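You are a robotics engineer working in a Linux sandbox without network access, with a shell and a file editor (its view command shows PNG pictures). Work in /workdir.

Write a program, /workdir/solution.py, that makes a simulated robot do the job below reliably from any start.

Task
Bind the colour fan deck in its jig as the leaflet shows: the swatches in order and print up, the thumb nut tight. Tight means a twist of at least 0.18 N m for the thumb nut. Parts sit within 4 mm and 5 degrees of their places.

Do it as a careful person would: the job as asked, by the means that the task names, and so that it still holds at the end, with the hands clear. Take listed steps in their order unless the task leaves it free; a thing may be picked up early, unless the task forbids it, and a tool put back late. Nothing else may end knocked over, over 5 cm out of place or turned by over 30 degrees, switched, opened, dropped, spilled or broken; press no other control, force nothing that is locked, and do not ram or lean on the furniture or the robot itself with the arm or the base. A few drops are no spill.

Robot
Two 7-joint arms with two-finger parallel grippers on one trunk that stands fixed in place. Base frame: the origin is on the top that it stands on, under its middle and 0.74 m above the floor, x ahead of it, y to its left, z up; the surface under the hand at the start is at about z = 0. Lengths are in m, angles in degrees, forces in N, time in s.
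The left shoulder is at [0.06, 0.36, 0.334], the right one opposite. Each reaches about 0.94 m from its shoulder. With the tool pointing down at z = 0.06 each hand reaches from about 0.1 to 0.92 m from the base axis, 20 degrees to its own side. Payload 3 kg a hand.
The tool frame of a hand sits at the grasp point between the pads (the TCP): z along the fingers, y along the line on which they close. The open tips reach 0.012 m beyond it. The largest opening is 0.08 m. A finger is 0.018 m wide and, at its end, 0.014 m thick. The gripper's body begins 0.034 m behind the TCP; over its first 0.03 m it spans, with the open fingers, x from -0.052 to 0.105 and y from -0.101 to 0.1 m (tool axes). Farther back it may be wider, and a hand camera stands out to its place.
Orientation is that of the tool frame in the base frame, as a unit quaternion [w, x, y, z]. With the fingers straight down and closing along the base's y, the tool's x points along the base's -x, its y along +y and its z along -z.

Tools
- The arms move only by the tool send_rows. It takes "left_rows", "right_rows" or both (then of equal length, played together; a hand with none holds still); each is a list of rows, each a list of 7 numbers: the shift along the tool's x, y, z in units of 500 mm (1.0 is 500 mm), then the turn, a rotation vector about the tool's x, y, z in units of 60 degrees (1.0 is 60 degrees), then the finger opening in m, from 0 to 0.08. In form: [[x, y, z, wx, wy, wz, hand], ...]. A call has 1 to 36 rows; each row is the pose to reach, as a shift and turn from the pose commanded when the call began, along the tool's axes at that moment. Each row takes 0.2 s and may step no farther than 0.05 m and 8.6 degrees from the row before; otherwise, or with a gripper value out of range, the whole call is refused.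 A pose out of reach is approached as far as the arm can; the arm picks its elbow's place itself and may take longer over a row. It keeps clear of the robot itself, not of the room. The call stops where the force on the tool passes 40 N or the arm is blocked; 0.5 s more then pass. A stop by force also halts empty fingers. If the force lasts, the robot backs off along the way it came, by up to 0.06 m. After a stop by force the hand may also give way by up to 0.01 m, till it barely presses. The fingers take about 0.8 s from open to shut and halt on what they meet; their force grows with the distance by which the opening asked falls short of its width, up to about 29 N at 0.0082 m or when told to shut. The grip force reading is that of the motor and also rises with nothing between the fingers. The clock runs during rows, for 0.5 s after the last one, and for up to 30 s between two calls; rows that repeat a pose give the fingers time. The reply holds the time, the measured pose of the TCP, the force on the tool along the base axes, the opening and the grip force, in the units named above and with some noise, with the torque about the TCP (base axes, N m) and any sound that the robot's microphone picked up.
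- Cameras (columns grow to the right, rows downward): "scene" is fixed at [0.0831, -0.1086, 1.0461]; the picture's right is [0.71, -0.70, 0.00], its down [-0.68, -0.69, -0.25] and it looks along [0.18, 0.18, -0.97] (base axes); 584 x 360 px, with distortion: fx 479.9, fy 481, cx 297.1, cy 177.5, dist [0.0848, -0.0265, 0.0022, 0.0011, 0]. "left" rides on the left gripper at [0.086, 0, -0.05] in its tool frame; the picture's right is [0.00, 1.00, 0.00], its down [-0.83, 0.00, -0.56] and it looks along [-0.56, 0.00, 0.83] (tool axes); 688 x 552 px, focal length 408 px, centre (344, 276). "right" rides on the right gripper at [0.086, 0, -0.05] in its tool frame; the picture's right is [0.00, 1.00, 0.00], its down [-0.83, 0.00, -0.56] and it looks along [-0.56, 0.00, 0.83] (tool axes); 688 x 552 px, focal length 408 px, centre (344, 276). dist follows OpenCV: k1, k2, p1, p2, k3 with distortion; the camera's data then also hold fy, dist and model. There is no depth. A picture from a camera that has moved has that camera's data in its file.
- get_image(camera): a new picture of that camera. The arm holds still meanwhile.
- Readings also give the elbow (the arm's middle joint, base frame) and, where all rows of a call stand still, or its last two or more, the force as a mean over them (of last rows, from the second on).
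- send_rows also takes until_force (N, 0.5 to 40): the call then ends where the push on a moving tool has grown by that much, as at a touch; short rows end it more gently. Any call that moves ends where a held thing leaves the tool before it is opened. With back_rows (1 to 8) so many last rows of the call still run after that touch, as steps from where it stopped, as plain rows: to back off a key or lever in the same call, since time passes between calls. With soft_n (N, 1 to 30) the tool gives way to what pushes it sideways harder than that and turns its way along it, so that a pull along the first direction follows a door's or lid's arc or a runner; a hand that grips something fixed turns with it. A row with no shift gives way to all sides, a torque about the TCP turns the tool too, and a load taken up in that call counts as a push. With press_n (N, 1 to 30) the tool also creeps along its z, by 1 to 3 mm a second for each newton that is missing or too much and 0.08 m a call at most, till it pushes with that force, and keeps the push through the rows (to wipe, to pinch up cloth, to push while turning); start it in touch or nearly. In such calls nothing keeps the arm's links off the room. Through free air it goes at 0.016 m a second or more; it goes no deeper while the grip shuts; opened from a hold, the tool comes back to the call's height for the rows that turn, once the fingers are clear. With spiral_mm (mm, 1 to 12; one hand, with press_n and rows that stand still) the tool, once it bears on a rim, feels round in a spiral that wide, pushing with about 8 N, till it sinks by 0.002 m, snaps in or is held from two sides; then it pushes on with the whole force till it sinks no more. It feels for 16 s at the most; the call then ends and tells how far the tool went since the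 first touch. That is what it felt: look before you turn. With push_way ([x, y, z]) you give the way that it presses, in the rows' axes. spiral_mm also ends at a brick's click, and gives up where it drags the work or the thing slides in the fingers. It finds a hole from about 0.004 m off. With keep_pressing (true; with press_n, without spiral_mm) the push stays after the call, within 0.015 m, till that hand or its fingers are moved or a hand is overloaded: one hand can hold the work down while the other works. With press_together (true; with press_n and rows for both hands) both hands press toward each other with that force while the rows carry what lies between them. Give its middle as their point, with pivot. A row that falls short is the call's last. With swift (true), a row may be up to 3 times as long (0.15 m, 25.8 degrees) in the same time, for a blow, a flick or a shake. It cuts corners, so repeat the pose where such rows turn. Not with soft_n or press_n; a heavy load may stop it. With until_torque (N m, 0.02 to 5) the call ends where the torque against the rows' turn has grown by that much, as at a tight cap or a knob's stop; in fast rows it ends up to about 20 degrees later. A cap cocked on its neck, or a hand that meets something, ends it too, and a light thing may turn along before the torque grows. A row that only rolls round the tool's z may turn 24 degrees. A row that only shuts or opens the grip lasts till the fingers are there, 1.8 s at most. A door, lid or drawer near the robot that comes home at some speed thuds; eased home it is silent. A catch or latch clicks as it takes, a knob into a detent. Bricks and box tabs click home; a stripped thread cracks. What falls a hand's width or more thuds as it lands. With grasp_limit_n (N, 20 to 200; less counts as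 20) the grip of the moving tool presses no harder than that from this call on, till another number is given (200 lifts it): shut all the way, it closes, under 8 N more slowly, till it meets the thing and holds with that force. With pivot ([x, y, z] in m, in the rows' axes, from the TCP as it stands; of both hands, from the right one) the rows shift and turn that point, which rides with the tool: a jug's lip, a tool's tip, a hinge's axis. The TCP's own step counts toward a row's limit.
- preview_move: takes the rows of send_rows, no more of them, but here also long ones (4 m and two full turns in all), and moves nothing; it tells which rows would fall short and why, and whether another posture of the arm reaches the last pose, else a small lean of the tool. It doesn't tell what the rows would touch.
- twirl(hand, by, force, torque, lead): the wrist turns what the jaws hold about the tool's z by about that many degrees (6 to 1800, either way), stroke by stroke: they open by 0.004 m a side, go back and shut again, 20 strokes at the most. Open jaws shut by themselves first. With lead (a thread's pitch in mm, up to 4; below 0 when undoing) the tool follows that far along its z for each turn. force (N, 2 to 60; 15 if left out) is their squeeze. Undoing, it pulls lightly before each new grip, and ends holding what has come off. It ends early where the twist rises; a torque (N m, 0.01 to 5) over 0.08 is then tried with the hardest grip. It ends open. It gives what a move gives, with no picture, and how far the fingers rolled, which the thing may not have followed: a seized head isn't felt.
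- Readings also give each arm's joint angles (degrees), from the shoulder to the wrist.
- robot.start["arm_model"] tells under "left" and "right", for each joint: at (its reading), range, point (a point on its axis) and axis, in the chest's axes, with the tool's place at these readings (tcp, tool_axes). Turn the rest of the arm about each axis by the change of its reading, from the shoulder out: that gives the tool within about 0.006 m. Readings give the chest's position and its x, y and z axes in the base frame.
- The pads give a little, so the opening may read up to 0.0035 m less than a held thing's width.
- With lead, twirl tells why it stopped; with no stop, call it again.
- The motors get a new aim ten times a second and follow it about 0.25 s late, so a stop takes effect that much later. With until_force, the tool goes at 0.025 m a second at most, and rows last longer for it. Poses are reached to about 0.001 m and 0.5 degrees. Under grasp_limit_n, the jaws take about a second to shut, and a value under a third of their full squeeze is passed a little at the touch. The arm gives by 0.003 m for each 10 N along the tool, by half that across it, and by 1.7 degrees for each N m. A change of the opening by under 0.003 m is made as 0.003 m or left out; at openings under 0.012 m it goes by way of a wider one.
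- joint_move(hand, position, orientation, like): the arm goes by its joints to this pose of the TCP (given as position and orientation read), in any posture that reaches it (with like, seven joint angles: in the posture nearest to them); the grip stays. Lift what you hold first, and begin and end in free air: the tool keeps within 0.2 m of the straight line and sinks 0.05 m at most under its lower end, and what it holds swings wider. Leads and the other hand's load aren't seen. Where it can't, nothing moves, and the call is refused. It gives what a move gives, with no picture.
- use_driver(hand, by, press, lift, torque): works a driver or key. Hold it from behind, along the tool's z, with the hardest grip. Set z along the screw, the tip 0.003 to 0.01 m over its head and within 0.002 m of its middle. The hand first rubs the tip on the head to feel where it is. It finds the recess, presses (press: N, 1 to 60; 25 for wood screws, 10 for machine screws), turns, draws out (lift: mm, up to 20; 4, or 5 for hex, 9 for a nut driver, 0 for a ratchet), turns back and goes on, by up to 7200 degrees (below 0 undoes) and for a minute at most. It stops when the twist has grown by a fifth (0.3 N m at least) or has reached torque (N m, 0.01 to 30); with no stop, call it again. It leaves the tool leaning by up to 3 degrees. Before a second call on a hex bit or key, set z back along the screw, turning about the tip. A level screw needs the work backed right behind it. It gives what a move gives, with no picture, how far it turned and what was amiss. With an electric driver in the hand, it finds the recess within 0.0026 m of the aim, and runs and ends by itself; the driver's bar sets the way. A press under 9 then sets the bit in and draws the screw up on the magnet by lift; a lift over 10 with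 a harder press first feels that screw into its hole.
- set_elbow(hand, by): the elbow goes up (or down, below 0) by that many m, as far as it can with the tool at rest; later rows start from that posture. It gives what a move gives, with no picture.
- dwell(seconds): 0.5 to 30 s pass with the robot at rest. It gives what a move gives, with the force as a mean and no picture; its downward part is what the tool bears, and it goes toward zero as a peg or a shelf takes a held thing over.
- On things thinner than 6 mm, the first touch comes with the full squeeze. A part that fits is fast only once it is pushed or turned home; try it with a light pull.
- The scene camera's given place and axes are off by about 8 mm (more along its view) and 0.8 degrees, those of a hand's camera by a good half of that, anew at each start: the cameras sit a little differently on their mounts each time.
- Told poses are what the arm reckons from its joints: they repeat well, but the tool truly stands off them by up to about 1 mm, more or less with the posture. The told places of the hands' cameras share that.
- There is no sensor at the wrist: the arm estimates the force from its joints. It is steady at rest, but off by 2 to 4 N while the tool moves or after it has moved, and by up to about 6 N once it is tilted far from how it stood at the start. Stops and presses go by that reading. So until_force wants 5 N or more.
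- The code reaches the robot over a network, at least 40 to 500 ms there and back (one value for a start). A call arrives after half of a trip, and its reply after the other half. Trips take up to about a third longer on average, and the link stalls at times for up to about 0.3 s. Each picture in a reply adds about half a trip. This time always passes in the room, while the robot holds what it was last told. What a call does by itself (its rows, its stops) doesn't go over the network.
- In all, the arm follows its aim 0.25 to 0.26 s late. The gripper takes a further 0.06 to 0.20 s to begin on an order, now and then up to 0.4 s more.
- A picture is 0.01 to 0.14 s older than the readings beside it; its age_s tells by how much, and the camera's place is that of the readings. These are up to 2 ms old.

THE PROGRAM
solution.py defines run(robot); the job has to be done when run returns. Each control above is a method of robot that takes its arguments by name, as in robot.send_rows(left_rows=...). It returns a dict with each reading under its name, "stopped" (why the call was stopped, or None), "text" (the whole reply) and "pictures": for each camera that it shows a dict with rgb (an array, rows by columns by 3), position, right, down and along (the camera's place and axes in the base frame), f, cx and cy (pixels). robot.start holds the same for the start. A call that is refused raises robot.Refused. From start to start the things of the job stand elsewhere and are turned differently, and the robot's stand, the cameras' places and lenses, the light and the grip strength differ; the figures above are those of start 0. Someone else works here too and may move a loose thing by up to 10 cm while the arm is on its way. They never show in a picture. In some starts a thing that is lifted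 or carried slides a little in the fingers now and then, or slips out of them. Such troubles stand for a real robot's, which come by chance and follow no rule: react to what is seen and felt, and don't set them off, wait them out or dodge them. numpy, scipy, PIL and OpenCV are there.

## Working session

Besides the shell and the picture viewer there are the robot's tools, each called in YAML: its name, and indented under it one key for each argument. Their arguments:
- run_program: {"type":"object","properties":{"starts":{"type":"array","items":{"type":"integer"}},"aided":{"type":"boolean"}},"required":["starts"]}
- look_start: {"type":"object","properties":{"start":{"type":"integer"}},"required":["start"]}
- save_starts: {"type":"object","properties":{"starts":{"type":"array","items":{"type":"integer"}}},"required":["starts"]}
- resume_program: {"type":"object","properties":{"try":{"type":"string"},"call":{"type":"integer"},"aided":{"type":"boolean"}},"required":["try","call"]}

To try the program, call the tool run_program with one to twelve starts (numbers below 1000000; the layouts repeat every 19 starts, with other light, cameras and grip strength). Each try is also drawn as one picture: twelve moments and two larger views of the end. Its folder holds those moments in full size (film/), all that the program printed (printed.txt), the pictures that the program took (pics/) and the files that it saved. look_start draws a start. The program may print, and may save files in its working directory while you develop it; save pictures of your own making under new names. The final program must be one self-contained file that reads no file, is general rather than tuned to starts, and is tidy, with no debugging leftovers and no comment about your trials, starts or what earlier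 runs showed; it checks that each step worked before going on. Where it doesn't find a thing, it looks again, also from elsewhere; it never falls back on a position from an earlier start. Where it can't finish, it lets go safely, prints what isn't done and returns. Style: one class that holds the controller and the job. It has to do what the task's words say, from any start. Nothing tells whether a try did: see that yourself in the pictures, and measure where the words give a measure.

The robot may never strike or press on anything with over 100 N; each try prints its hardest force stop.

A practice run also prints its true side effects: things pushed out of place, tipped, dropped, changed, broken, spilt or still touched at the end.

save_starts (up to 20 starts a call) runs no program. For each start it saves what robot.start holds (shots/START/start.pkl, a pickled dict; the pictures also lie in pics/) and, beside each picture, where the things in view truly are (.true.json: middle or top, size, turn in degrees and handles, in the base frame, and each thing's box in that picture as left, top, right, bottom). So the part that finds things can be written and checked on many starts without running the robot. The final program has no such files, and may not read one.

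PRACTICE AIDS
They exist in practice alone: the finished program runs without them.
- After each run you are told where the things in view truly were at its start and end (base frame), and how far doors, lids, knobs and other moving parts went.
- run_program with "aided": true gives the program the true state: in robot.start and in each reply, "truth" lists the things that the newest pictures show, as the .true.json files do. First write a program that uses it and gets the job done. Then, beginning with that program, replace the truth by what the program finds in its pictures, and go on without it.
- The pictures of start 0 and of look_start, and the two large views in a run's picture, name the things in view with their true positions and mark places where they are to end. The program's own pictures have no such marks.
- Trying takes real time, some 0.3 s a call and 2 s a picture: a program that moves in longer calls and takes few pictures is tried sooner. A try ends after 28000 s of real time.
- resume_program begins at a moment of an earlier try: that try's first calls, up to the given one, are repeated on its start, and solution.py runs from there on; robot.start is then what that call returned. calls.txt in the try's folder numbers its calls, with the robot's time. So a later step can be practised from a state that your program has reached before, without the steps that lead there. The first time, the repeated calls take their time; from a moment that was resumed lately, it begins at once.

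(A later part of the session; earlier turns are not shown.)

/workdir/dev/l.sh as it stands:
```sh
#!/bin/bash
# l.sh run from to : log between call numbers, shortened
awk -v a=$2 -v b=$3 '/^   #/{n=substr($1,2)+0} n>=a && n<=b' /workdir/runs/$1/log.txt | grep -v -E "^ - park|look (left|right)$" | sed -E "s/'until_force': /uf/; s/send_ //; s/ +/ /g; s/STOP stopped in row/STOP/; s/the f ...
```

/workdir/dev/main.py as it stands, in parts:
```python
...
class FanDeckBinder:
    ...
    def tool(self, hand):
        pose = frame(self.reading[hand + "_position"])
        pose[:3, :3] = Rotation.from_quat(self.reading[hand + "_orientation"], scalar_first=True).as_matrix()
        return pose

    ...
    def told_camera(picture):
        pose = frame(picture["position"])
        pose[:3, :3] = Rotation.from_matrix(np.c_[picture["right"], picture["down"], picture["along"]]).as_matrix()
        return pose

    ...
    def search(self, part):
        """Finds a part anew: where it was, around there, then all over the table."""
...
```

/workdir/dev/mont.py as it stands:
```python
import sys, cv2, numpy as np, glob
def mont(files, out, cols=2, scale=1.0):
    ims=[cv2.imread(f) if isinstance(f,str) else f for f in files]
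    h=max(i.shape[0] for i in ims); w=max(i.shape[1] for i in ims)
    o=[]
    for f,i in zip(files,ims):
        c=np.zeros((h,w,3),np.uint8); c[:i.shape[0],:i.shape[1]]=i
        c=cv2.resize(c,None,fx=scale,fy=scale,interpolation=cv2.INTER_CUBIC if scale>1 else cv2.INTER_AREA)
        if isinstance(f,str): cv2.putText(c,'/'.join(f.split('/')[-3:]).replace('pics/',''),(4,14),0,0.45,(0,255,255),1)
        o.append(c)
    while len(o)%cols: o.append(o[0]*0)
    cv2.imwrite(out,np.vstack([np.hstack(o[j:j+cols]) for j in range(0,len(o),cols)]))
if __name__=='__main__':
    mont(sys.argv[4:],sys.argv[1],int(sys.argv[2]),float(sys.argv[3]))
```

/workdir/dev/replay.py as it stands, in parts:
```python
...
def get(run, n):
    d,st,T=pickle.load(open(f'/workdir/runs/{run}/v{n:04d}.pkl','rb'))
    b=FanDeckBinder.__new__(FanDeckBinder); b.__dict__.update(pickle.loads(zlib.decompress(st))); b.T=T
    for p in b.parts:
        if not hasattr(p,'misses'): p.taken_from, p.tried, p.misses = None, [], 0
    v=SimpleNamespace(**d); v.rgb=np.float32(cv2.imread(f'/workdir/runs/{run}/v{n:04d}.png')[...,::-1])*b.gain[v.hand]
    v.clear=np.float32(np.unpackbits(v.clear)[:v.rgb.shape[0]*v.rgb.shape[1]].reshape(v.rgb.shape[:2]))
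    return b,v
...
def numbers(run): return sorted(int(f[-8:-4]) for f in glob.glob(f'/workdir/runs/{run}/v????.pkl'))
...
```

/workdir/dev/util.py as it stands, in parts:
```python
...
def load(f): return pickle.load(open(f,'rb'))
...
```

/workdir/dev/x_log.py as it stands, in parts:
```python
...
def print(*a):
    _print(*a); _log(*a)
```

```bash
cd /workdir/dev; sed -n 1290,1746p main.py
```

```text
    def free_places(self, part):
        """Poses, with costs, in which the held part can be laid down: on a board, or else where it was."""
        heights = self.terrain(part)
        places = [] if self.on_post(part, part.taken_from) else [(part.taken_from, 35)]
        plain = sorted((grasp for grasp in self.grasps(part) if grasp.direct), key=lambda grasp: grasp.cost)[:24:2]
        onward = {hand: self.fitting_cost(hand, part, plain, heights) for hand in HANDS}
        for board, slot in product(self.boards, BOARD_SLOTS):
            if part.shape in RINGS:
                turns = [frame((0, 0, BOARD_TOP + THICKNESS[part.shape]), yaw - yaw_of(part.grasp.pose))
                         for yaw in (0, 90, 180, 270)]
            else:
                turns = [frame(yaw=yaw) @ frame((-MIDDLE, 0, SWATCH_TOP)) for yaw in (0, 180)]
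            for place in board @ frame(slot) @ turns:
                under = carry(place, self.surface(part.shape, 0.004))
                if heights(under).max() < under[:, 2].min() + 0.001:
                    cost = min((self.effort(hand, place, plain) + onward[hand]).min() for hand in HANDS)
                    places.append((place, min(cost, 20)))
        crowding = [self.crowding(heights, place @ part.grasp.pose, part.grasp) for place, _ in places]
        return [(place, cost + more) for (place, cost), more in zip(places, crowding) if more < 3 * BLOCKED]

    def choose_shift(self, part):
        """The shift along the table that brings the part to where the fingers have room."""
        heights = self.terrain(part)
        body = self.surface(part.shape, 0.004)
        body = carry(part.pose, body + 0.1 * (body.mean(0) - body) * (0.3, 1, 0))
        body = body[heights(body) < body[:, 2] + 0.002]
        plain = [grasp for grasp in self.grasps(part) if tilt_of(grasp.pose) > 179]
        feet = [arm["point"][0, :2] for arm in self.arm.values()]
        options = []
        for way in carry(frame(yaw=yaw_of(part.pose)), spokes(24)):
            path = body + np.arange(1, 31)[:, None, None] * 0.005 * way
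            snags = np.maximum.accumulate((heights(path) > path[..., 2] + 0.002).sum(1))
            for steps in (4, 7, 10, 16, 22, 30):
                if snags[steps - 1] and steps > 4:
                    break
                shift = steps * 0.005 * way
                place = self.resting(part, frame(shift) @ part.pose, heights)
                cost = min(grasp.cost / 3 + self.crowding(heights, place @ grasp.pose, grasp) for grasp in plain)
                cost += 4 * np.sqrt(snags[steps - 1]) + steps / 10 + tilt_of(place) / 10 + self.random.uniform(0, 0.5)
                cost += 60 * max(0.24 - norm((self.middle(part) + shift)[:2] - feet, axis=1).min(), 0)
                # A part that stands on edge is to fall on its back.
                options.append((shift, -cost - 6 * (abs(part.pose[2, 2]) < 0.45) * (part.pose[:3, 2] @ way)))
        return best_of(options)[0]

    # ---------------------------------------------------------------------- handling

    def drag(self, part):
        """Slides or tips a part that cannot be gripped toward a freer place, under the shut fingertips."""
        shift, heights = self.choose_shift(part), self.terrain(part)
        shift *= 0.05 / max(norm(shift), 0.05)
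        body, shut = carry(part.pose, self.surface(part.shape, 0.002)), self.grasp(0, 0, 0, 0, 0, spare=0)
        tools, penalties = [], []
        for offset, yaw, lean in product((0,) if part.shape in RINGS else (0, -0.025, 0.025, 0.05),
                                         range(0, 360, 30), (0, 15, -30, -45, -55)):
            tool = downward(carry(part.pose, (BALANCE[part.shape] + offset, 0, -THICKNESS[part.shape] / 2)),
                            yaw_of(part.pose) + yaw, lean)
            x, y, z = carry(inv(tool), body).T
            tools.append(tool @ frame((0, 0, z[within(x, y, (-0.008, 0.008, -0.013, 0.013))].min() - FINGERTIP)))
            penalties.append(abs(offset) / 0.012 + abs(lean) / 15 + 200 * (tools[-1] - tool)[2, 3] + max(
                self.crowding(heights, frame(share * shift) @ tools[-1], shut) for share in (0, 0.3, 0.6, 1)))
        for hand in self.by_handiness(self.middle(part)):
            with suppress(OutOfReach):
                tool = tools[self.go_above(hand, tools, [raised(tool, 0.13 - tool[2, 3]) for tool in tools], penalties)]
                break
        else:
            raise OutOfReach(f"no arm gets at the {part.name}")
        self.set_fingers(hand, 0.0)
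        if self.move(hand, raised(tool, 0.008), 0.005, until_force=8):
            self.move(hand, raised(tool, -0.004), 0.002, until_force=5)
            self.move(hand, frame(shift) @ self.aim[hand], 0.002, press_n=6, push_way=(-tool[2, :3]).tolist(),
                      until_force=18)
        self.aim[hand] = self.tool(hand)
        self.move(hand, raised(self.aim[hand], 0.02), 0.005)
        self.rise(hand)

    def come_down(self, hand, part, grasp, clearance=0.0):
        """Lowers the open fingers round the part, to that far short of the grasp."""
        goal = part.pose @ grasp.pose @ frame((0, 0, -clearance))
        if not clearance:
            self.settle(hand, goal @ frame((0, 0, -grasp.depth - 0.007)))
        if not self.move(hand, goal, 0.005, until_force=8):
            if gap(goal, self.tool(hand))[0] > min(grasp.depth / 2, 0.004):
                raise Setback(f"something is in the way beside the {part.name}")
            self.move(hand, raised(self.aim[hand], 0.0005))

    def watch(self, part, views, expected):
        """Updates the part's pose from the pictures taken on the way down to it."""
        spread = {"strip": (5, 5, 3, 1.5, 1.5, 3), "cover": (3, 3, 0.2, 0.1, 0.1, 2)}.get(
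            part.shape, (5, 5, 2, 0.5, 0.5, 0.01))
        pose, share = self.fit(part, part.pose, views[-1:], spread, (20, 10, 5, 3))
        if len(views) > 1:
            together, agreeing = self.fit(part, part.pose, views, spread, (10, 5, 3))
            pose = together if agreeing > 0.8 * share else pose
        if share < 0.45 or gap(pose, expected)[0] > 0.008 or gap(pose, expected)[1] > 8:
            raise Setback(f"the {part.name} is no longer where it was")
        if len(views) == 1 and part.shape == "strip" and not self.print_on_top(part, pose, views):
            raise Setback(f"the {part.name} lies the other way up")
        part.pose = pose

    def grip(self, hand, part, grasp):
        """Comes down on the part, watching it unless it is seen edge on, and shuts the fingers on it."""
        self.opening[hand] = grasp.opening
        self.move(hand, self.aim[hand], rest=2)
        views, part.taken_from = [], part.pose
        for clearance in (grasp.depth + 0.012, 0.0, None):
            if not self.by_faces(grasp):
                views.append(self.look(hand))
                self.watch(part, views, part.taken_from)
            if clearance is not None:
                self.come_down(hand, part, grasp, clearance)
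        if gap(part.pose @ grasp.pose, self.tool(hand))[0] > 0.005:
            raise Setback(f"the {part.name} has shifted under the hand")
        self.shut_on(hand, part, grasp)

    @staticmethod
    def by_faces(grasp):
        return grasp.width == THICKNESS["strip"]

    def shut_on(self, hand, part, grasp):
        in_hand = frame(roll=grasp.skew) @ inv(self.tool(hand)) @ part.pose
        self.set_fingers(hand, 0.0)
        if not self.holds(hand, grasp):
            self.set_fingers(hand, grasp.opening)
            raise Setback(f"the fingers have missed the {part.name}")
        self.held[hand], part.in_hand, part.grasp = part, in_hand, grasp

    def lift(self, hand):
        """Lifts the held part to carrying height; one that hangs on the post is levelled first."""
        part = self.held[hand]
        if self.on_post(part):
            level = frame(part.pose[:3, 3], yaw_of(part.pose), 0, 180 * (part.pose[2, 2] < 0))
            self.move(hand, level @ inv(part.in_hand), 0.003)
        self.move(hand, raised(self.aim[hand], 0.02), 0.005, rest=0)
        self.move(hand, self.over(part.pose, inv(part.in_hand)), 0.02, rest=0)

    def hand_over(self, giver):
        """Passes a plate to the other hand, which takes it from the print side."""
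        part, taker = self.held[giver], self.other(giver)
        # Hands that meet at right angles need more room than those that face each other.
        apart, lean = (0.07, 10) if self.by_faces(part.grasp) else (0.019, 0)
        along = next(at for at in (0.068, 0.027, 0.1, -0.005) if abs(at - inv(part.in_hand)[0, 3]) > apart)
        grasp = self.grasp(along, 180 * (along > MIDDLE), lean, 2 * HALF_WIDTH, 0.008, spare=0.02)
        if part.shape == "cover" and along < MIDDLE:
            grasp = self.post_grasp(0, lean)
        places = [frame((x, y, 0.32), 0, pitch, -90 if taker == "left" else 90) @ frame((-MIDDLE, 0, 0))
                  for x, y, pitch in product((0.4, 0.48), (0, -0.1, 0.1), range(0, 360, 45))]
        offers, takes = [place @ inv(part.in_hand) for place in places], [place @ grasp.pose for place in places]
        back = frame((0, 0, -0.12))
        giving, cost = self.postures(giver, offers, offers)
        taking, more = self.postures(taker, takes, [take @ back for take in takes])
        room = np.array([self.clearances(taker, angles[None], beside)[0, 0] for angles, beside in zip(taking, giving)])
        pick = np.argmin(cost + more + 100 * np.maximum(SWING_ROOM - room, 0))
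        self.park(taker, giving[pick])
        self.travel(giver, giving[pick])
        self.travel(taker, taking[pick])
        self.settle(giver, offers[pick])
        self.remeasure_in_hand(giver, self.look(giver))
        self.opening[taker] = grasp.opening
        for distance in (0.07, 0.03):
            self.settle(taker, part.pose @ grasp.pose @ frame((0, 0, -distance)))
            self.remeasure_in_hand(giver, self.look(taker))
        try:
            self.move(taker, part.pose @ grasp.pose, 0.004, until_force=9)
            self.shut_on(taker, part, grasp)
            self.let_go(giver)
        finally:
            idle = taker if self.held[taker] is None else giver
            self.move(idle, self.aim[idle] @ back, 0.01)
        return taker

    def remeasure_in_hand(self, hand, view):
        """Updates how the held part sits between the fingers. Returns whether the picture shows that."""
        part, tool = self.held[hand], view.tool if view.hand == hand else self.tool(hand)
        if self.by_faces(part.grasp) and view.hand == hand:
            return False
        if part.shape in RINGS:
            spread = (2, 1, 0.5, 1, 2, 0.01)
        else:
            spread = (4, 0.5, 4, 0.2, 6, 0.2) if self.by_faces(part.grasp) else (2, 1, 1.5, 1, 4, 3)
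        results = []
        for pitch, reach in [(0, 12)] + [(pitch, 50) for pitch in (0, 12, -12, 24, -24, 40, -40)]:
            guess = tool @ frame(pitch=pitch) @ part.in_hand
            pose, share = self.fit(part, guess, [view], spread, np.geomspace(reach, 3, 4).round(), tool)
            results.append((pose, share - abs(pitch) / 200))
            if share > 0.85:
                break
        pose, share = best_of(results)
        if share > 0.4:
            part.pose, part.in_hand = pose, inv(tool) @ pose
        return share > 0.4

    @staticmethod
    def pivoted(part):
        """Whether the part has tilted between the fingers by more than the wrist can make up for."""
        return tilt_of(part.grasp.pose @ part.in_hand) > 13

    def remeasure_jig(self, views):
        """Updates where this hand finds the jig: each arm reckons its own place a little differently."""
        hand = views[0].hand
        guess = self.jig_seen_by.get(hand, self.jig.pose)
        pose, share = best_of(self.fit(self.jig, frame((*guess[:2, 3], 0), yaw_of(guess)), views, FIXED, reaches)
                              for reaches in ((6, 3), (16, 8, 4, 3)))
        if share > 0.55:
            self.jig.pose = self.jig_seen_by[hand] = pose
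        return share > 0.55

    def bring_over(self, hand, places, penalties):
        """Carries the held part over the easiest of these places, and returns that one."""
        grasp = inv(self.held[hand].in_hand)
        pick = self.go_above(hand, [place @ grasp for place in places], [self.over(place, grasp) for place in places],
                             penalties)
        self.move(hand, self.aim[hand])
        return places[pick]

    def bring_to_jig(self, hand):
        """Carries the held part over its place; a ring is turned so that the camera sees the jig's label."""
        part, heights = self.held[hand], self.terrain(self.held[hand])
        places = [self.seat(part, hand) @ frame(yaw=yaw) for yaw in range(0, 360, 20 if part.shape in RINGS else 360)]
        tools = [place @ inv(part.in_hand) for place in places]
        self.bring_over(hand, places, [tool[0, 0] + self.crowding(heights, tool, part.grasp) for tool in tools])

    def put_aside(self, hand):
        """Lays the held part down on a free place, or else right below."""
        part = self.held[hand]
        places = self.free_places(part)
        try:
            if not places:
                raise OutOfReach("there is no free place")
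            place = self.bring_over(hand, *zip(*places))
            self.remeasure_in_hand(hand, self.look(hand))
            # A part that has tilted far in the fingers is levelled by what it is laid on.
            tool = place @ (part.grasp.pose if self.pivoted(part) else inv(part.in_hand))
        except OutOfReach:
            tool = raised(self.aim[hand], FINGERTIP - self.aim[hand][2, 3])
        if self.move(hand, raised(tool, 0.004), 0.004, until_force=12):
            self.move(hand, raised(tool, -0.001), 0.001, until_force=6)
        self.let_go(hand)
        self.rise(hand)

    def line_up(self, hand, height, aside):
        """Holds the part with its underside at that height over its place; returns the tool's seated pose."""
        part, view = self.held[hand], self.look(hand)
        if not self.remeasure_in_hand(hand, view) or self.pivoted(part):
            raise Setback(f"the {part.name} sits askew in the fingers")
        self.remeasure_jig([view])
        seat = self.seat(part, hand)
        if part.shape in RINGS:
            seat = frame(seat[:3, 3], yaw_of(part.pose))
        seated = frame(carry(frame(yaw=yaw_of(view.tool)), aside)) @ seat @ inv(part.in_hand)
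        self.settle(hand, raised(seated, height + THICKNESS[part.shape] - seat[2, 3]))
        return seated

    def lower(self, hand):
        """Takes the held part down over the post and between the pins, as far as it goes unturned."""
        part = self.held[hand]
        stack = self.seat(part)[2, 3] - THICKNESS[part.shape]
        height = (JIG_PINS[-1][2] if part.shape == "cover" else POST_TOP) + 0.003
        self.line_up(hand, height + 0.003, np.zeros(3))
        for aside in PROBES:
            seated = self.line_up(hand, height, np.r_[aside, 0] / 1000)
            start = self.aim[hand]
            # The fingertips stop just short of the stack, the nut where the thread begins.
            tips = carry(seated, [(x, 0, FINGERTIP) for x in (-0.007, 0.007)])[:, 2].min()
            end = raised(seated, POST_TOP - THREAD_LEAD_IN - stack if part.shape == "nut"
                         else max(stack + 0.0008 - tips, 0.0))
            entered = self.move(hand, raised(start, max(-0.009, end[2, 3] - start[2, 3])), 0.001, 0,
                                until_force=10 if part.shape in RINGS else 6)
            if entered:
                self.move(hand, end, 0.003, until_force=9)
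            self.remeasure_in_hand(hand, self.look(hand))
            short = part.pose[2, 3] - self.seat(part)[2, 3] - (end - seated)[2, 3]
            if short < 0.0025 and tilt_of(part.pose) < 6:
                return
            if entered and self.on_post(part):
                height = part.pose[2, 3] - THICKNESS[part.shape] + 0.003
            self.move(hand, raised(seated, height + 0.003 - stack), 0.003, rest=2)
        raise Setback(f"the {part.name} does not go down to its place")

    def twirl(self, hand, degrees, torque, squeeze):
        """Turns the nut on and leaves the fingers open. Returns whether its twist rose to that torque."""
        self.held[hand] = None
        self.reading = self.robot.twirl(hand=hand, by=degrees, force=squeeze, torque=torque, lead=THREAD_PITCH)
        self.aim[hand], self.opening[hand] = self.tool(hand), self.reading[hand + "_opening"]
        ending = self.reading["stopped"] or ""
        if self.opening[hand] < 2 * RINGS["nut"][1] + 0.006:
            self.let_go(hand)
        if "no room" in ending:
            self.cramped[hand] += 1
            raise Setback(f"the {hand} arm has no room to turn the thumb nut")
        return "rose to the torque" in ending

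    def centre_on(self, hand, nut):
        """Sets the open hand upright around the nut on the post. Returns how many mm the nut has yet to go."""
        seat = self.seat(nut, hand)
        nut.pose, share = self.fit_on_post(nut, [self.look(hand)])
        if share < 0.4:
            nut.pose = raised(seat, np.clip((self.tool(hand) - seat)[2, 3] - 0.002, 0, 0.008))
        self.settle(hand, downward(nut.pose[:3, 3], yaw_of(self.aim[hand]) + 180))
        return 1000 * (nut.pose - seat)[2, 3]

    def tighten(self, hand):
        """Runs the nut down the thread until it bears on the collar and withstands the proof twist."""
        nut = self.held[hand]
        self.move(hand, raised(self.aim[hand], -0.002), 0.001, until_force=6)
        left = 1000 * (nut.pose - self.seat(nut))[2, 3]
        if tilt_of(self.aim[hand]) < 178:
            self.let_go(hand)
            left = self.centre_on(hand, nut)
        for _ in range(10):
            self.twirl(hand, int(np.clip(360 * left / THREAD_PITCH, 240, 1080)), SNUG_TWIST, 20)
            left = self.centre_on(hand, nut)
            if left < 2 and self.twirl(hand, 30, PROOF_TWIST, 60):
                self.twirl(hand, 60, LAST_TWIST, 60)
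                return
        raise Setback("the thumb nut does not get tight")

    def confirm(self, hand, part):
        """Draws the hand back and looks whether the part lies in its place."""
        self.move(hand, raised(self.aim[hand], 0.135 - self.aim[hand][2, 3]), 0.02, rest=2)
        views = [self.look(hand)]
        if part.shape == "cover":
            views.append(self.look_at(hand, self.jig.pose[:3, 3], 0.21, (0, -20, 20), (-15,)))
        part.pose, part.done = self.seat(part, hand), True
        self.remeasure_jig(views)
        spread = ON_POST if part.shape in RINGS else (1.5, 1.5, 0.3, 0.5, 0.3, 3)
        part.pose, share = self.fit(part, self.seat(part, hand), views, spread, (8, 4, 3))
        part.done = share > 0.4 and self.in_place(part, hand)
        if not part.done:
            raise Setback(f"the {part.name} does not lie in its place")

    # ---------------------------------------------------------------------- the job

    def prepare(self):
        """Finds the jig and the parts, and calibrates the cameras."""
        for hand in HANDS:
            self.draw_back(hand)
        views = []
        for shift in (0.0, 0.04, -0.04):
            views += self.survey(shift)
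            self.note_places(views)
            if self.jig.pose is not None:
                break
        else:
            raise Setback("the jig is nowhere to be seen")
        for hand in HANDS:
            self.calibrate(hand)
        self.note_places(views)
        self.find_boards()
        self.map_clutter(views)
        for part in self.parts:
            if part.shape in RINGS:
                part.pose = next(iter(self.sightings(part, views)), None)
        self.map_clutter(views)
        for yaws in ((0, -20, 20), (-70, -45), (70, 45)):
            with suppress(Setback):
                if self.remeasure_jig(self.views_of(self.jig.pose[:3, 3], 0.22, [(yaws, (-15, -25))], 1)):
                    return

    def take(self, part):
        """Grips the part. Returns the hand and whether the grasp serves for fitting, or None twice."""
        for _ in range(8):
            choice = self.choose_grasp(part)
            if choice is None:
                break
            hand, grasp, direct = choice
            part.tried.append((hand, part.pose @ grasp.pose))
            with suppress(OutOfReach):
                self.go_above(hand, [part.pose @ grasp.pose], [self.over(part.pose, grasp.pose)])
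                part.misses += 1
                self.grip(hand, part, grasp)
                part.tried, part.misses = [], 0
                return hand, direct
        return None, None

    def fetch(self, part):
        """Takes the part and fits it, or else brings it to where it can be taken better."""
        hand, direct = self.take(part) if part.misses < 2 or self.on_post(part) else (None, None)
        if hand is None:
            part.tried, part.misses = [], 0
            return self.drag(part)
        if part.shape != "nut" or not self.on_post(part):
            self.lift(hand)
            if not direct:
                return self.put_aside(self.hand_over(hand) if tilt_of(part.grasp.pose) < 120 else hand)
            self.bring_to_jig(hand)
            self.lower(hand)
        if part.shape == "nut":
            self.tighten(hand)
        else:
            self.let_go(hand)
        return self.confirm(hand, part)

    def mend_stack(self, part):
        """Refits the part below this one if it has been knocked out of its place. Returns whether it had."""
        below = self.parts[self.rank(part) - 1]
        if part.shape == "cover" or self.on_post(part):
            return False
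        if not self.inspect(below, self.seat(below)) or self.in_place(below, tilt=8):
            below.pose = self.seat(below)
            return False
        below.done = False
        self.mend_stack(below)
        self.install(below)
        return True

    def install(self, part):
        """Brings one part to its place, finding it anew after each setback."""
        lost = part.pose is None
        for attempt in range(20):
            try:
                needs_close_look = attempt or part.shape != "strip"
                if lost or (needs_close_look and not self.inspect(part, part.pose)):
                    self.search(part)
                part.done, lost = part.shape != "nut" and self.in_place(part), False
                if not part.done and not (attempt and self.mend_stack(part)):
                    self.fetch(part)
            except (Setback, self.robot.Refused) as setback:
                if part.pose is None:
                    raise
                print(f"Trying again: {setback}.")
                self.free_hands()
                lost = True
            if part.done:
                return
        raise Setback(f"the {part.name} could not be fitted")

    def free_hands(self):
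        """Lays down what the hands hold and lifts them; a nut stays on the post, whose thread may have taken."""
        for hand, part in self.held.items():
            if part is not None and not (part.shape == "nut" and self.on_post(part)):
                with suppress(Setback):
                    self.put_aside(hand)
            if self.opening[hand] == 0:
                self.let_go(hand)
            self.rise(hand)

    def run(self):
        """Does the job; whatever happens, it ends with the hands empty and clear."""
        try:
            self.prepare()
            for part in self.parts:
                if not part.done:
                    self.install(part)
                if part.shape == "cover":
                    self.post = (self.post + (inv(self.jig.pose) @ part.pose)[:2, 3]) / 2
            print("The fan deck is bound.")
        except Exception as trouble:
            print(f"Stopped: {trouble}. Not done:", ", ".join(part.name for part in self.parts if not part.done))
        with suppress(Setback, self.robot.Refused):
            self.free_hands()
        for hand in HANDS:
            with suppress(Setback, self.robot.Refused):
                self.park(hand)


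def run(robot):
    FanDeckBinder(robot).run()
```

```bash
cd /workdir/runs; ls; ls 042_start1017 | head; cat 042_start1017/printed.txt | uniq -c; wc -l 042_start1017/calls.txt; tail -5 042_start1017/calls.txt | cut -c1-200; ls 042_start1017/pics | tail -4; cat ../dev/replay.py; cat ../dev/hooks.py; cat ../dev/x_log.py
```

```text
002_start1
003_start0
004_start0
004_start1
004_start2
004_start3
004_start4
004_start5
004_start6
004_start7
004_start8
004_start9
005_start10
005_start11
005_start12
005_start13
005_start14
005_start15
005_start16
005_start17
005_start18
006_start0
007_start0
008_start0
009_start0
010_start0
010_start19
011_start0
012_start0
013_start0
013_start4
014_start0
015_start0
016_start0
017_start1
017_start2
017_start3
017_start4
018_start0
019_start4
020_start4
021_start4
022_start0
023_start1
023_start10
023_start17
023_start7
024_start1
025_start1
026_start7
027_start1
027_start10
027_start2
027_start9
028_start1
028_start10
028_start2
028_start9
029_start12
029_start3
029_start5
029_start8
030_start2
031_start10
032_start20
032_start21
032_start23
032_start24
032_start26
032_start27
032_start33
032_start34
033_start26
034_start26
035_start20
036_start26
037_start26
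038_start38
038_start41
038_start44
038_start47
038_start48
038_start49
038_start50
038_start51
038_start54
038_start55
038_start56
039_start58
039_start59
039_start64
039_start74
041_start58
041_start60
041_start61
041_start62
041_start63
041_start65
041_start66
041_start71
041_start72
041_start73
042_start1007
042_start1008
042_start1009
042_start1010
042_start1014
042_start1015
042_start1017
042_start1018
042_start1019
042_start1020
042_start1024
042_start1025
043_start1009
043_start1017
calls.txt
film
film.png
pics
printed.txt
solution.py
     14 Trying again: something is in the way beside the thumb nut.
      1 Stopped: the thumb nut could not be fitted. Not done: thumb nut
1083 042_start1017/calls.txt
1079 1771.9 s send_rows
1080 1773.5 s send_rows
1081 1775.2 s joint_move
1082 1777.6 s joint_move
1083 1779.3 s joint_move
983_left.json
983_left.png
999_right.json
999_right.png
import sys, zlib, pickle, glob; sys.path.insert(0,'/workdir/dev')
import numpy as np, cv2
import main; from main import *
from mont import mont
FanDeckBinder.barred={h:[] for h in HANDS}; FanDeckBinder.cramped=dict.fromkeys(HANDS,0)
np.set_printoptions(suppress=True, linewidth=200, precision=3)
def P(pose):
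    e = Rotation.from_matrix(pose[:3, :3]).as_euler("ZYX", degrees=True)
    return "[%.1f %.1f %.1f | %.1f %.1f %.1f]" % (*(pose[:3, 3] * 1000), *e)
def get(run, n):
    d,st,T=pickle.load(open(f'/workdir/runs/{run}/v{n:04d}.pkl','rb'))
    b=FanDeckBinder.__new__(FanDeckBinder); b.__dict__.update(pickle.loads(zlib.decompress(st))); b.T=T
    for p in b.parts:
        if not hasattr(p,'misses'): p.taken_from, p.tried, p.misses = None, [], 0
    v=SimpleNamespace(**d); v.rgb=np.float32(cv2.imread(f'/workdir/runs/{run}/v{n:04d}.png')[...,::-1])*b.gain[v.hand]
    v.clear=np.float32(np.unpackbits(v.clear)[:v.rgb.shape[0]*v.rgb.shape[1]].reshape(v.rgb.shape[:2]))
    return b,v
def views(run, *ns): return [get(run,n)[1] for n in ns]
def numbers(run): return sorted(int(f[-8:-4]) for f in glob.glob(f'/workdir/runs/{run}/v????.pkl'))
def state(run,n):
    b=FanDeckBinder.__new__(FanDeckBinder); b.__dict__.update(pickle.loads(zlib.decompress(open(f'/workdir/runs/{run}/state{n:04d}.bin','rb').read()))); return b
def draw(b,v,items,scale=2,reach=3,crop=None):
    im=cv2.resize(np.uint8(np.clip(v.rgb,0,255))[...,::-1],None,fx=scale,fy=scale,interpolation=cv2.INTER_CUBIC).copy(); allp=[]
    for thing,pose in items:
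        pts=b.outline(thing.shape,(inv(pose)@b.camera(v))[:3,3])[0]
        px=(b.project(v,carry(pose,pts))+.5)*scale-.5; allp.append(px)
        for p in px: cv2.circle(im,tuple(np.int32(p*8)),8,(0,255,0),-1,cv2.LINE_AA,3)
        e=b.find_edges(thing,pose,v,b.visible(thing,pose,v),reach)
        if e is not None:
            for p in (e.pixels+.5)*scale-.5: cv2.circle(im,tuple(np.int32(p*8)),8,(0,0,255),-1,cv2.LINE_AA,3)
    if crop:
        c=np.concatenate(allp).mean(0).astype(int); im=cv2.copyMakeBorder(im,crop,crop,crop,crop,0)[c[1]:c[1]+2*crop,c[0]:c[0]+2*crop]
    return im


# ======================= development hooks (never in the final file) =======================
import pickle as _pk, time as _time, traceback as _tb, base64 as _b64, zlib as _zl
np.set_printoptions(suppress=True, linewidth=200)
_T = {}


def _log(*a):
    with open("log.txt", "a") as f:
        f.write(" ".join(map(str, a)) + "\n")


def _p(pose):
    e = Rotation.from_matrix(pose[:3, :3]).as_euler("ZYX", degrees=True)
    return "[%.1f %.1f %.1f | %.1f %.1f %.1f]" % (*(pose[:3, 3] * 1000), *e)


class _Proxy:
    def __init__(s, robot):
        s.r, s.n, s.start, s.Refused, s.clock = robot, 0, robot.start, robot.Refused, 0

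    def __getattr__(s, name):
        def call(**kw):
            s.n += 1
            try:
                out = getattr(s.r, name)(**kw)
            except s.Refused as e:
                s.n -= 1
                _log("   #%d %s REFUSED %s %s" % (s.n, name, e, {k: np.round(v, 3).tolist() for k, v in kw.items() if k in ("position", "like")}))
                raise
            for t in out.get("truth") or []:
                _T[t["name"]] = t
            s.clock = out.get("clock", s.clock)
            hand = kw.get("hand") or ("left" if "left_rows" in kw else "right")
            if name == "preview_move":
                if "fall short" in out["text"]:
                    _log("   #%d preview %s" % (s.n, out["text"][:300]))
            elif name != "get_image":
                extra = {k: v for k, v in kw.items() if not k.endswith("rows") and k not in ("hand", "position", "orientation", "like")}
                _log("   #%d %.0fs %s %s %s at %s F %s op %.4f g %.0f %s %s" % (
                    s.n, s.clock, name[:5], hand[0], extra or "", (np.array(out[hand + "_position"]) * 1000).round(1), out[hand + "_force"],
                    out[hand + "_opening"], out[hand + "_grip_force"], ("STOP " + out["stopped"][:110]) if out["stopped"] else "",
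                    [l for l in out["text"].split("\n") if "sound" in l or "heard" in l] or ""))
                if name == "joint_move":
                    d = np.array(out[hand + "_joint angles"]) - kw["like"]
                    if abs(d).max() > 6:
                        _log("      POSTURE differs", d.round(), np.round(kw["like"]))
                if name == "twirl" or "spiral_mm" in kw or "press_n" in kw or "until_torque" in kw:
                    _log("      TEXT", " / ".join(l for l in out["text"].split("\n") if not l.startswith(("left_", "right_", "chest", "clock")))[:700], out[hand + "_wrist_torque"])
            return out
        return call


def _wrap(name, after=None, before=None):
    old = getattr(FanDeckBinder, name)

    def new(self, *a, **k):
        if before:
            before(self, *a, **k)
        try:
            out = old(self, *a, **k)
        except Setback as e:
            if not getattr(e, "logged", 0):
                e.logged = 1
                _log("SETBACK in", name, e)
            raise
        if after:
            after(self, out, *a, **k)
        return out
    setattr(FanDeckBinder, name, new)


def _state(self):
    st = {k: v for k, v in self.__dict__.items() if k != "robot"}
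    return _zl.compress(_pk.dumps(st), 1)


_light = _state


def _looked(self, view, hand):
    view.n = self.robot.n
    cv2.imwrite("v%04d.png" % view.n, np.uint8(np.clip(view.rgb / self.gain[hand], 0, 255).round())[..., ::-1])
    _pk.dump(({k: (np.packbits(v > 0) if k == "clear" else v) for k, v in view.__dict__.items() if k != "rgb"}, _light(self), dict(_T)), open("v%04d.pkl" % view.n, "wb"))
    _log("   #%d look %s" % (view.n, hand))


def _fitted(self, out, thing, guess, views, spread, *a):
    pose, share = out
    true = ""
    if thing.name in _T:
        t = _T[thing.name]
        mid = carry(pose, (MIDDLE if thing.shape in ("strip", "cover") else 0, 0, -THICKNESS[thing.shape] / 2))
        true = "vs truth %s" % ((mid - t["centre"]) * 1000).round(1)
    _log("  fit %s v%s %s share %.2f moved %.1f mm %.1f deg %s" % (thing.name, [v.n for v in views], _p(pose), share, gap(pose, guess)[0] * 1000, gap(pose, guess)[1], true))


def _mark(self, part):
    _log("== install", part.name, "call", self.robot.n, "clock", self.robot.clock, "real %.0f cpu %.0f" % (_time.time() - _T0, _time.process_time()))
    open("state%04d.bin" % self.robot.n, "wb").write(_state(self))


def _step(name):
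    def before(self, *a, **k):
        _log(" -", name, *[getattr(x, "name", x) for x in a if isinstance(x, str) or hasattr(x, "name")], "call", self.robot.n)
        if name in ("screw_on",):
            open("state%04d.bin" % self.robot.n, "wb").write(_state(self))
    return before


_wrap("look", _looked)
_wrap("fit", _fitted)
_wrap("install", None, _mark)
_wrap("choose_grasp", lambda s, o, *a: _log("  grasp", o and (o[0], _p(o[1].pose), "crowd %.1f" % o[1].crowding, "direct" if o[2] else "REGRASP")))
_wrap("choose_shift", lambda s, o, p: _log("  shift", (o * 1000).round(), "of", _p(p.pose)))
_wrap("inspect", lambda s, o, p, g: _log("  INSPECTED", p.name, o and _p(p.pose), "view", s.robot.n))
_wrap("calibrate", lambda s, o, h: _log("  calibrated", h, _p(s.mount_error[h])))
_wrap("remeasure_in_hand", lambda s, o, h, *a: _log("  in hand", _p(s.held[h].in_hand)))
for _n in _STEPS:
    if hasattr(FanDeckBinder, _n):
        _wrap(_n, None, _step(_n))


def run(robot):
    global _T0
    _T0 = _time.time()
    proxy = _Proxy(robot)
    try:
        if _RESUME:
            b = FanDeckBinder.__new__(FanDeckBinder)
            b.__dict__.update(_pk.loads(_zl.decompress(_b64.b64decode(_RESUME))))
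            b.robot = proxy
            for p in b.parts:
                if not hasattr(p, "misses"):
                    p.taken_from, p.tried, p.misses = None, [], 0
            if not hasattr(b, 'barred'):
                b.barred, b.cramped = {h: [] for h in HANDS}, dict.fromkeys(HANDS, 0)
            proxy.n = _CALL
            _resumed(b)
        else:
            FanDeckBinder(proxy).run()
    except BaseException:
        _log(_tb.format_exc())
        print("CRASH", _tb.format_exc()[-300:])
    _log("END calls", proxy.n, "clock", proxy.clock, "real %.0f cpu %.0f" % (_time.time() - _T0, _time.process_time()))
_print = print
def print(*a):
    _print(*a); _log(*a)
```

```bash
cd /workdir/runs/042_start1017; python3 - <<'E'
import json,glob,re,numpy as np
fs=sorted(glob.glob('pics/*.json'),key=lambda f:int(re.search(r'(\d+)_',f).group(1)))
print(len(fs)); print(open(fs[-1]).read()[:600])
E
awk '{print $4}' calls.txt | tail -520 | uniq -c | head -70 | tr '\n' ' '; cd /workdir/dev; grep -n "== install" ../runs/043_start1017/log.txt
```

```text
225
{"position": [0.5769, -0.3893, 0.2107], "right": [0.8655, -0.5004, 0.0235], "down": [-0.4865, -0.8509, -0.1983], "along": [0.1192, 0.1602, -0.9799], "f": 407.6, "cx": 344.0, "cy": 276.0, "age_s": 0.13}
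      4 joint_move       1 preview_move       4 send_rows       2 joint_move       1 send_rows       1 get_image       2 joint_move       1 send_rows       1 get_image       4 joint_move       1 send_rows       1 get_image       1 joint_move       1 send_rows       1 get_image       5 joint_move       1 preview_move       1 send_rows       1 get_image       2 send_rows       2 joint_move       1 send_rows       1 get_image       2 joint_move       1 send_rows       1 get_image       2 joint_move       1 send_rows       1 get_image       4 joint_move       1 send_rows       1 get_image       1 joint_move       1 send_rows       1 get_image       4 joint_move       1 preview_move       1 send_rows       1 get_image       2 send_rows       2 joint_move       1 send_rows       1 get_image       2 joint_move       1 send_rows       1 get_image       2 joint_move       1 send_rows       1 get_image       4 joint_move       1 send_rows       1 get_image       1 joint_move       1 send_rows       1 get_image       5 joint_move       1 preview_move       6 send_rows       2 joint_move       1 send_rows       1 get_image       2 joint_move       1 send_rows       1 get_image       4 joint_move       1 send_rows       1 get_image       1 joint_move       1 send_rows       1 get_image 223:== install back cover call 72 clock 117.7 real 80 cpu 25
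338:== install purple swatch call 144 clock 225.0 real 150 cpu 29
387:== install blue swatch call 169 clock 260.1 real 180 cpu 31
494:== install teal swatch call 236 clock 370.1 real 261 cpu 38
555:== install green swatch call 266 clock 421.0 real 300 cpu 41
607:== install yellow swatch call 295 clock 465.4 real 334 cpu 44
660:== install orange swatch call 320 clock 499.0 real 363 cpu 46
713:== install red swatch call 350 clock 543.4 real 397 cpu 49
769:== install pink swatch call 382 clock 591.0 real 432 cpu 51
821:== install front cover call 410 clock 630.3 real 462 cpu 53
878:== install spacer collar call 439 clock 670.4 real 491 cpu 55
1090:== install thumb nut call 561 clock 868.1 real 608 cpu 61
```

View /workdir/runs/042_start1017/film.png

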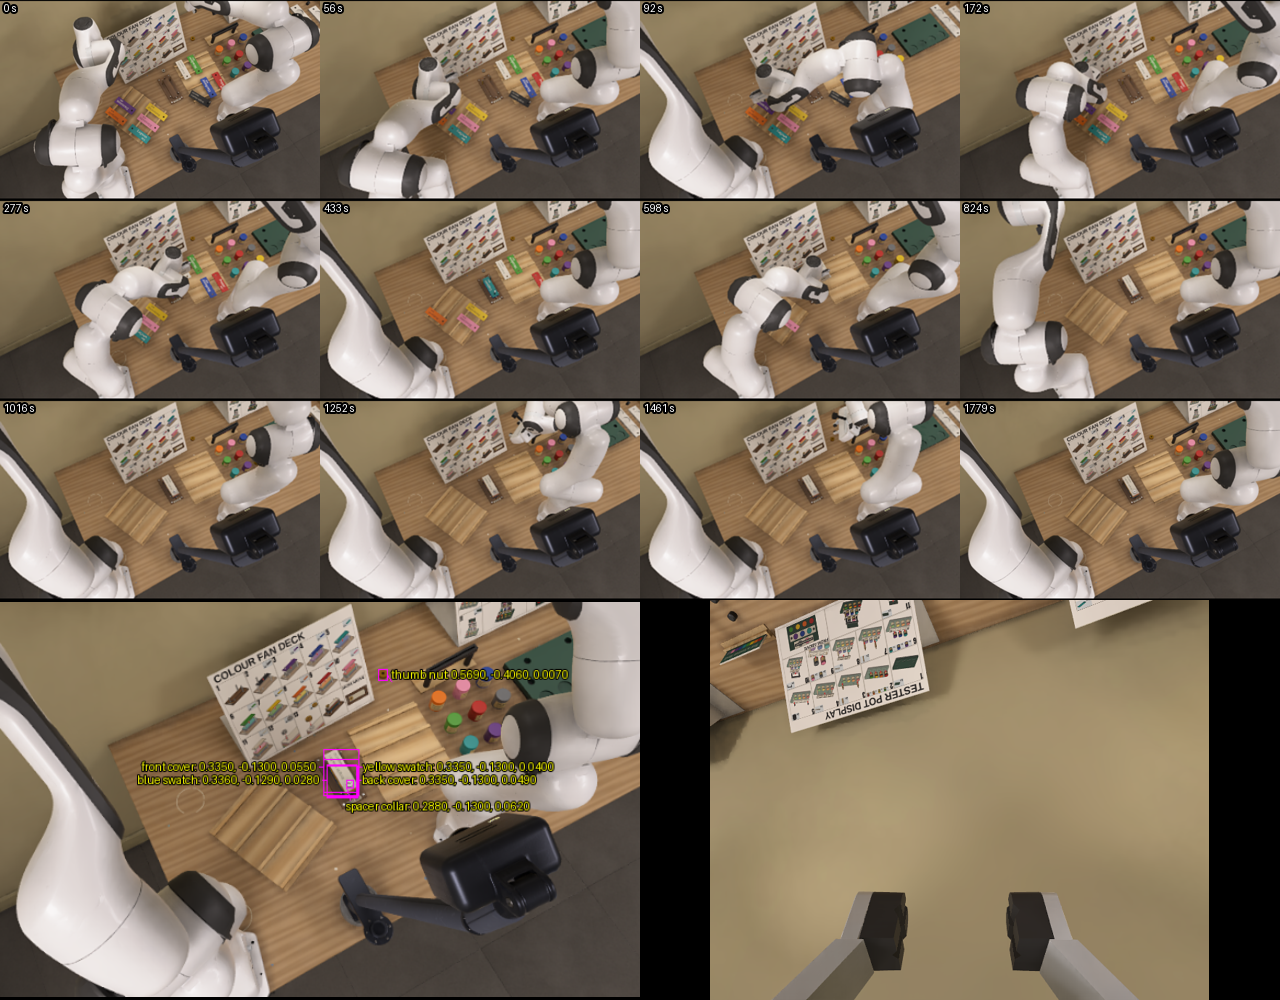

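```bash
cd /workdir/runs/042_start1017; python3 - <<'E'
import json,glob,re,numpy as np,sys
sys.path.insert(0,'/workdir/dev')
from replay import *
fs=sorted(glob.glob('pics/*.json'),key=lambda f:int(re.search(r'(\d+)_',f).group(1)))
b,_=get('043_start1017',numbers('043_start1017')[-1])
calls={int(l.split()[0]):l.split()[3] for l in open('calls.txt')}
for f in fs:
    n=int(re.search(r'(\d+)_',f).group(1))
    if n<470 or 'scene' in f: continue
    hand='left' if 'left' in f else 'right'
    d=json.load(open(f)); tool=b.told_camera(d)@inv(b.mount[hand])
    if calls.get(n-2)=='preview_move' or tool[2,3]<0.1:
        print(n,hand[0],(tool[:3,3]*1000).round(),'z',tool[:3,2].round(2),'x',tool[:3,0].round(2), [calls[k][:4] for k in range(n+1,n+5) if k in calls])
E
cd /workdir/dev; ./l.sh 043_start1017 1090 1135 170
```

```text
476 l [ 340. -130.   94.] z [-0.    0.01 -1.  ] x [-1. -0.  0.] ['send', 'get_', 'send', 'send']
480 l [ 340. -130.   67.] z [ 0.  0. -1.] x [-1. -0. -0.] ['send', 'join', 'prev', 'send']
523 l [ 445. -167.   33.] z [ 0.01 -0.01 -1.  ] x [-0.97 -0.26 -0.01] ['get_', 'join', 'join', 'join']
526 l [ 445. -167.   14.] z [ 0.01 -0.   -1.  ] x [-0.97 -0.26 -0.01] ['join', 'join', 'send', 'get_']
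535 l [ 289. -130.   98.] z [-0. -0. -1.] x [-1.    0.09  0.  ] ['join', 'join', 'prev', 'send']
539 l [ 290. -130.   71.] z [-0. -0. -1.] x [-1.    0.09  0.  ] ['get_', 'send', 'send', 'join']
627 r [ 563. -422.  166.] z [-0.09  0.24 -0.97] x [-0.33  0.91  0.26] ['send', 'send', 'join', 'join']
749 r [ 560. -409.  301.] z [-0.26  0.22 -0.94] x [-0.72  0.6   0.34] ['send', 'send', 'send', 'send']
```

```bash
cd /workdir/runs/042_start1017; python3 - <<'E'
import json,glob,re,numpy as np,sys
sys.path.insert(0,'/workdir/dev')
from replay import *
fs=sorted(glob.glob('pics/*.json'),key=lambda f:int(re.search(r'(\d+)_',f).group(1)))
fs=[f for f in fs if not f.startswith('pics/000')]
b,_=get('043_start1017',numbers('043_start1017')[-1])
calls={int(l.split()[0]):(l.split()[3],float(l.split()[1])) for l in open('calls.txt')}
imgs=[k for k in calls if calls[k][0]=='get_image']
print(len(imgs),len(fs))
for f,n in zip(fs,imgs):
    if n<545: continue
    hand='left' if 'left' in f else 'right'
    d=json.load(open(f)); tool=b.told_camera(d)@inv(b.mount[hand])
    if calls.get(n-2)[0]=='preview_move' or tool[2,3]<0.1:
        k=n+1; seq=[]
        while k in calls and calls[k][0]=='send_rows': seq.append(round(calls[k][1]-calls[k-1][1],1)); k+=1
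        print(f[5:-5],n,(tool[:3,3]*1000).round(),'z',tool[:3,2].round(2),'x',tool[:3,0].round(2), seq)
E
cd /workdir/dev; sed -n 1090,1130p ../runs/043_start1017/log.txt | cut -c1-170
```

```text
222 222
649_right 597 [ 551. -411.  114.] z [ 0.64  0.35 -0.69] x [0.59 0.35 0.73] [4.1, 1.6]
680_right 627 [ 554. -412.  114.] z [ 0.38  0.61 -0.69] x [0.33 0.61 0.72] [3.9, 1.6]
742_right 687 [ 549. -408.  114.] z [ 0.71  0.19 -0.68] x [0.66 0.18 0.73] [3.9, 1.7]
774_right 718 [ 551. -411.  114.] z [ 0.52  0.5  -0.69] x [0.48 0.5  0.72] [2.8, 1.5]
836_right 778 [ 551. -408.  114.] z [ 0.63  0.36 -0.69] x [0.59 0.35 0.73] [4.2, 1.6]
867_right 809 [ 550. -407.  114.] z [ 0.63  0.35 -0.69] x [0.59 0.35 0.73] [4.3, 1.7]
929_right 869 [ 549. -407.  114.] z [ 0.64  0.36 -0.69] x [0.59 0.35 0.73] [4.2, 1.7]
960_right 899 [ 551. -409.  114.] z [ 0.37  0.61 -0.7 ] x [0.33 0.61 0.72] [4.1, 1.6]
1021_right 959 [ 558. -409.  114.] z [ 0.64  0.35 -0.69] x [0.59 0.35 0.73] [4.1, 1.7]
1051_right 989 [ 561. -412.  114.] z [ 0.37  0.61 -0.7 ] x [0.33 0.61 0.72] [4.2, 1.7]
1113_right 1049 [ 565. -409.  114.] z [ 0.63  0.35 -0.69] x [0.59 0.35 0.73] [4.2, 1.7]
1142_right 1078 [ 567. -411.  114.] z [ 0.37  0.61 -0.7 ] x [0.34 0.61 0.71] [4.1, 1.6]
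== install thumb nut call 561 clock 868.1 real 608 cpu 61
 - inspect thumb nut call 561
   #562 871s joint l  at [596.2 136.2 517.1] F [-0.4, 0.8, -1.2] op 0.0298 g 0  
   #563 874s joint l  at [362.6 469.7 834.3] F [-1.0, 0.2, 0.6] op 0.0298 g 0  
   #564 877s joint r  at [ 505.6 -469.2  289. ] F [0.4, 0.4, 0.1] op 0.0800 g 0  
   #565 879s joint r  at [ 560.9 -422.7  168.9] F [1.5, -0.4, 0.0] op 0.0800 g 0  
   #566 880s send_ r  at [ 560.8 -422.8  168.8] F [1.4, -0.3, -0.2] op 0.0800 g 0  
   #567 look right
   #568 882s joint r  at [ 545.4 -483.3  119.5] F [-0.1, -0.3, 0.1] op 0.0800 g 0  
   #569 884s joint r  at [ 546.9 -415.4  169.8] F [1.3, 0.0, -0.3] op 0.0800 g 0  
   #570 885s send_ r  at [ 546.7 -415.2  169.4] F [1.5, -0.7, 0.1] op 0.0800 g 0  
   #571 look right
  fit thumb nut v[567] [556.5 -406.7 15.2 | 0.0 -0.0 -0.0] share 0.86 moved 0.5 mm 0.0 deg vs truth [-0.5  0.3  1.7]
  fit thumb nut v[571] [555.6 -407.9 15.3 | -0.0 -0.0 0.0] share 1.00 moved 0.4 mm 0.0 deg vs truth [-1.4 -0.9  1.8]
  fit thumb nut v[567, 571] [556.5 -407.2 12.9 | -0.0 -1.1 0.3] share 0.91 moved 2.7 mm 1.1 deg vs truth [-0.3 -0.2 -0.6]
  INSPECTED thumb nut [556.5 -407.2 12.9 | -0.0 -1.1 0.3] view 571
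  grasp ('right', '[0.0 0.0 1.5 | -105.0 10.0 -180.0]', 'crowd 0.0', 'direct')
   #572 888s joint r  at [ 557.1 -407.2  113.5] F [0.4, -0.4, 0.0] op 0.0800 g 0  
 - grip right thumb nut call 573
   #574 890s send_ r  at [ 557.1 -407.2  113.7] F [0.4, -0.4, -0.1] op 0.0339 g 0  
   #575 look right
  fit thumb nut v[575] [556.5 -408.0 14.3 | -0.0 -1.1 0.3] share 1.00 moved 1.7 mm 0.0 deg vs truth [-0.4 -1.   0.8]
   #576 894s send_ r {'until_force': 8} at [ 555.3 -412.2   39.1] F [1.2, 1.0, -1.2] op 0.0339 g 0  
   #577 look right
  fit thumb nut v[577] [556.9 -407.8 14.1 | -0.0 -0.9 0.2] share 0.91 moved 0.5 mm 0.2 deg vs truth [-0.  -0.8  0.6]
  fit thumb nut v[575, 577] [556.6 -408.1 14.4 | -0.0 -0.9 0.2] share 0.94 moved 0.2 mm 0.2 deg vs truth [-0.3 -1.1  0.9]
   #578 895s send_ r  at [ 555.2 -411.5   34.5] F [1.8, 0.3, -1.1] op 0.0339 g 0  
   #579 897s send_ r {'until_force': 8} at [ 557.1 -407.9   16. ] F [-0.3, -0.5, -0.8] op 0.0339 g 0  
   #580 look right
  fit thumb nut v[580] [557.0 -407.9 14.1 | -0.0 -0.6 -0.0] share 0.88 moved 0.5 mm 0.3 deg vs truth [ 0.1 -0.9  0.6]
  fit thumb nut v[575, 577, 580] [556.7 -407.9 14.2 | -0.0 -0.6 0.1] share 0.89 moved 0.3 mm 0.3 deg vs truth [-0.2 -0.9  0.7]
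   #581 899s send_ r  at [ 557.1 -408.    16.2] F [0.0, -0.5, -0.5] op 0.0262 g 27  
 - lift right call 581
   #582 900s send_ r  at [ 556.2 -408.    36.5] F [0.7, -0.6, -0.9] op 0.0262 g 27  
   #583 902s send_ r  at [ 555.9 -407.7  113.9] F [-0.3, -0.3, -1.2] op 0.0262 g 27  
 - bring_over right call 583
   #584 905s joint r  at [ 441.  -458.8  152.5] F [0.0, -0.5, -0.6] op 0.0262 g 27  
   #585 907s joint r  at [ 286.4 -129.4  113.5] F [0.6, -0.7, 0.1] op 0.0262 g 27  
   #587 908s send_ r  at [ 287.1 -129.5  113.7] F [0.5, -0.7, 0.0] op 0.0262 g 27  
 - lower right call 587
   #588 look right
```

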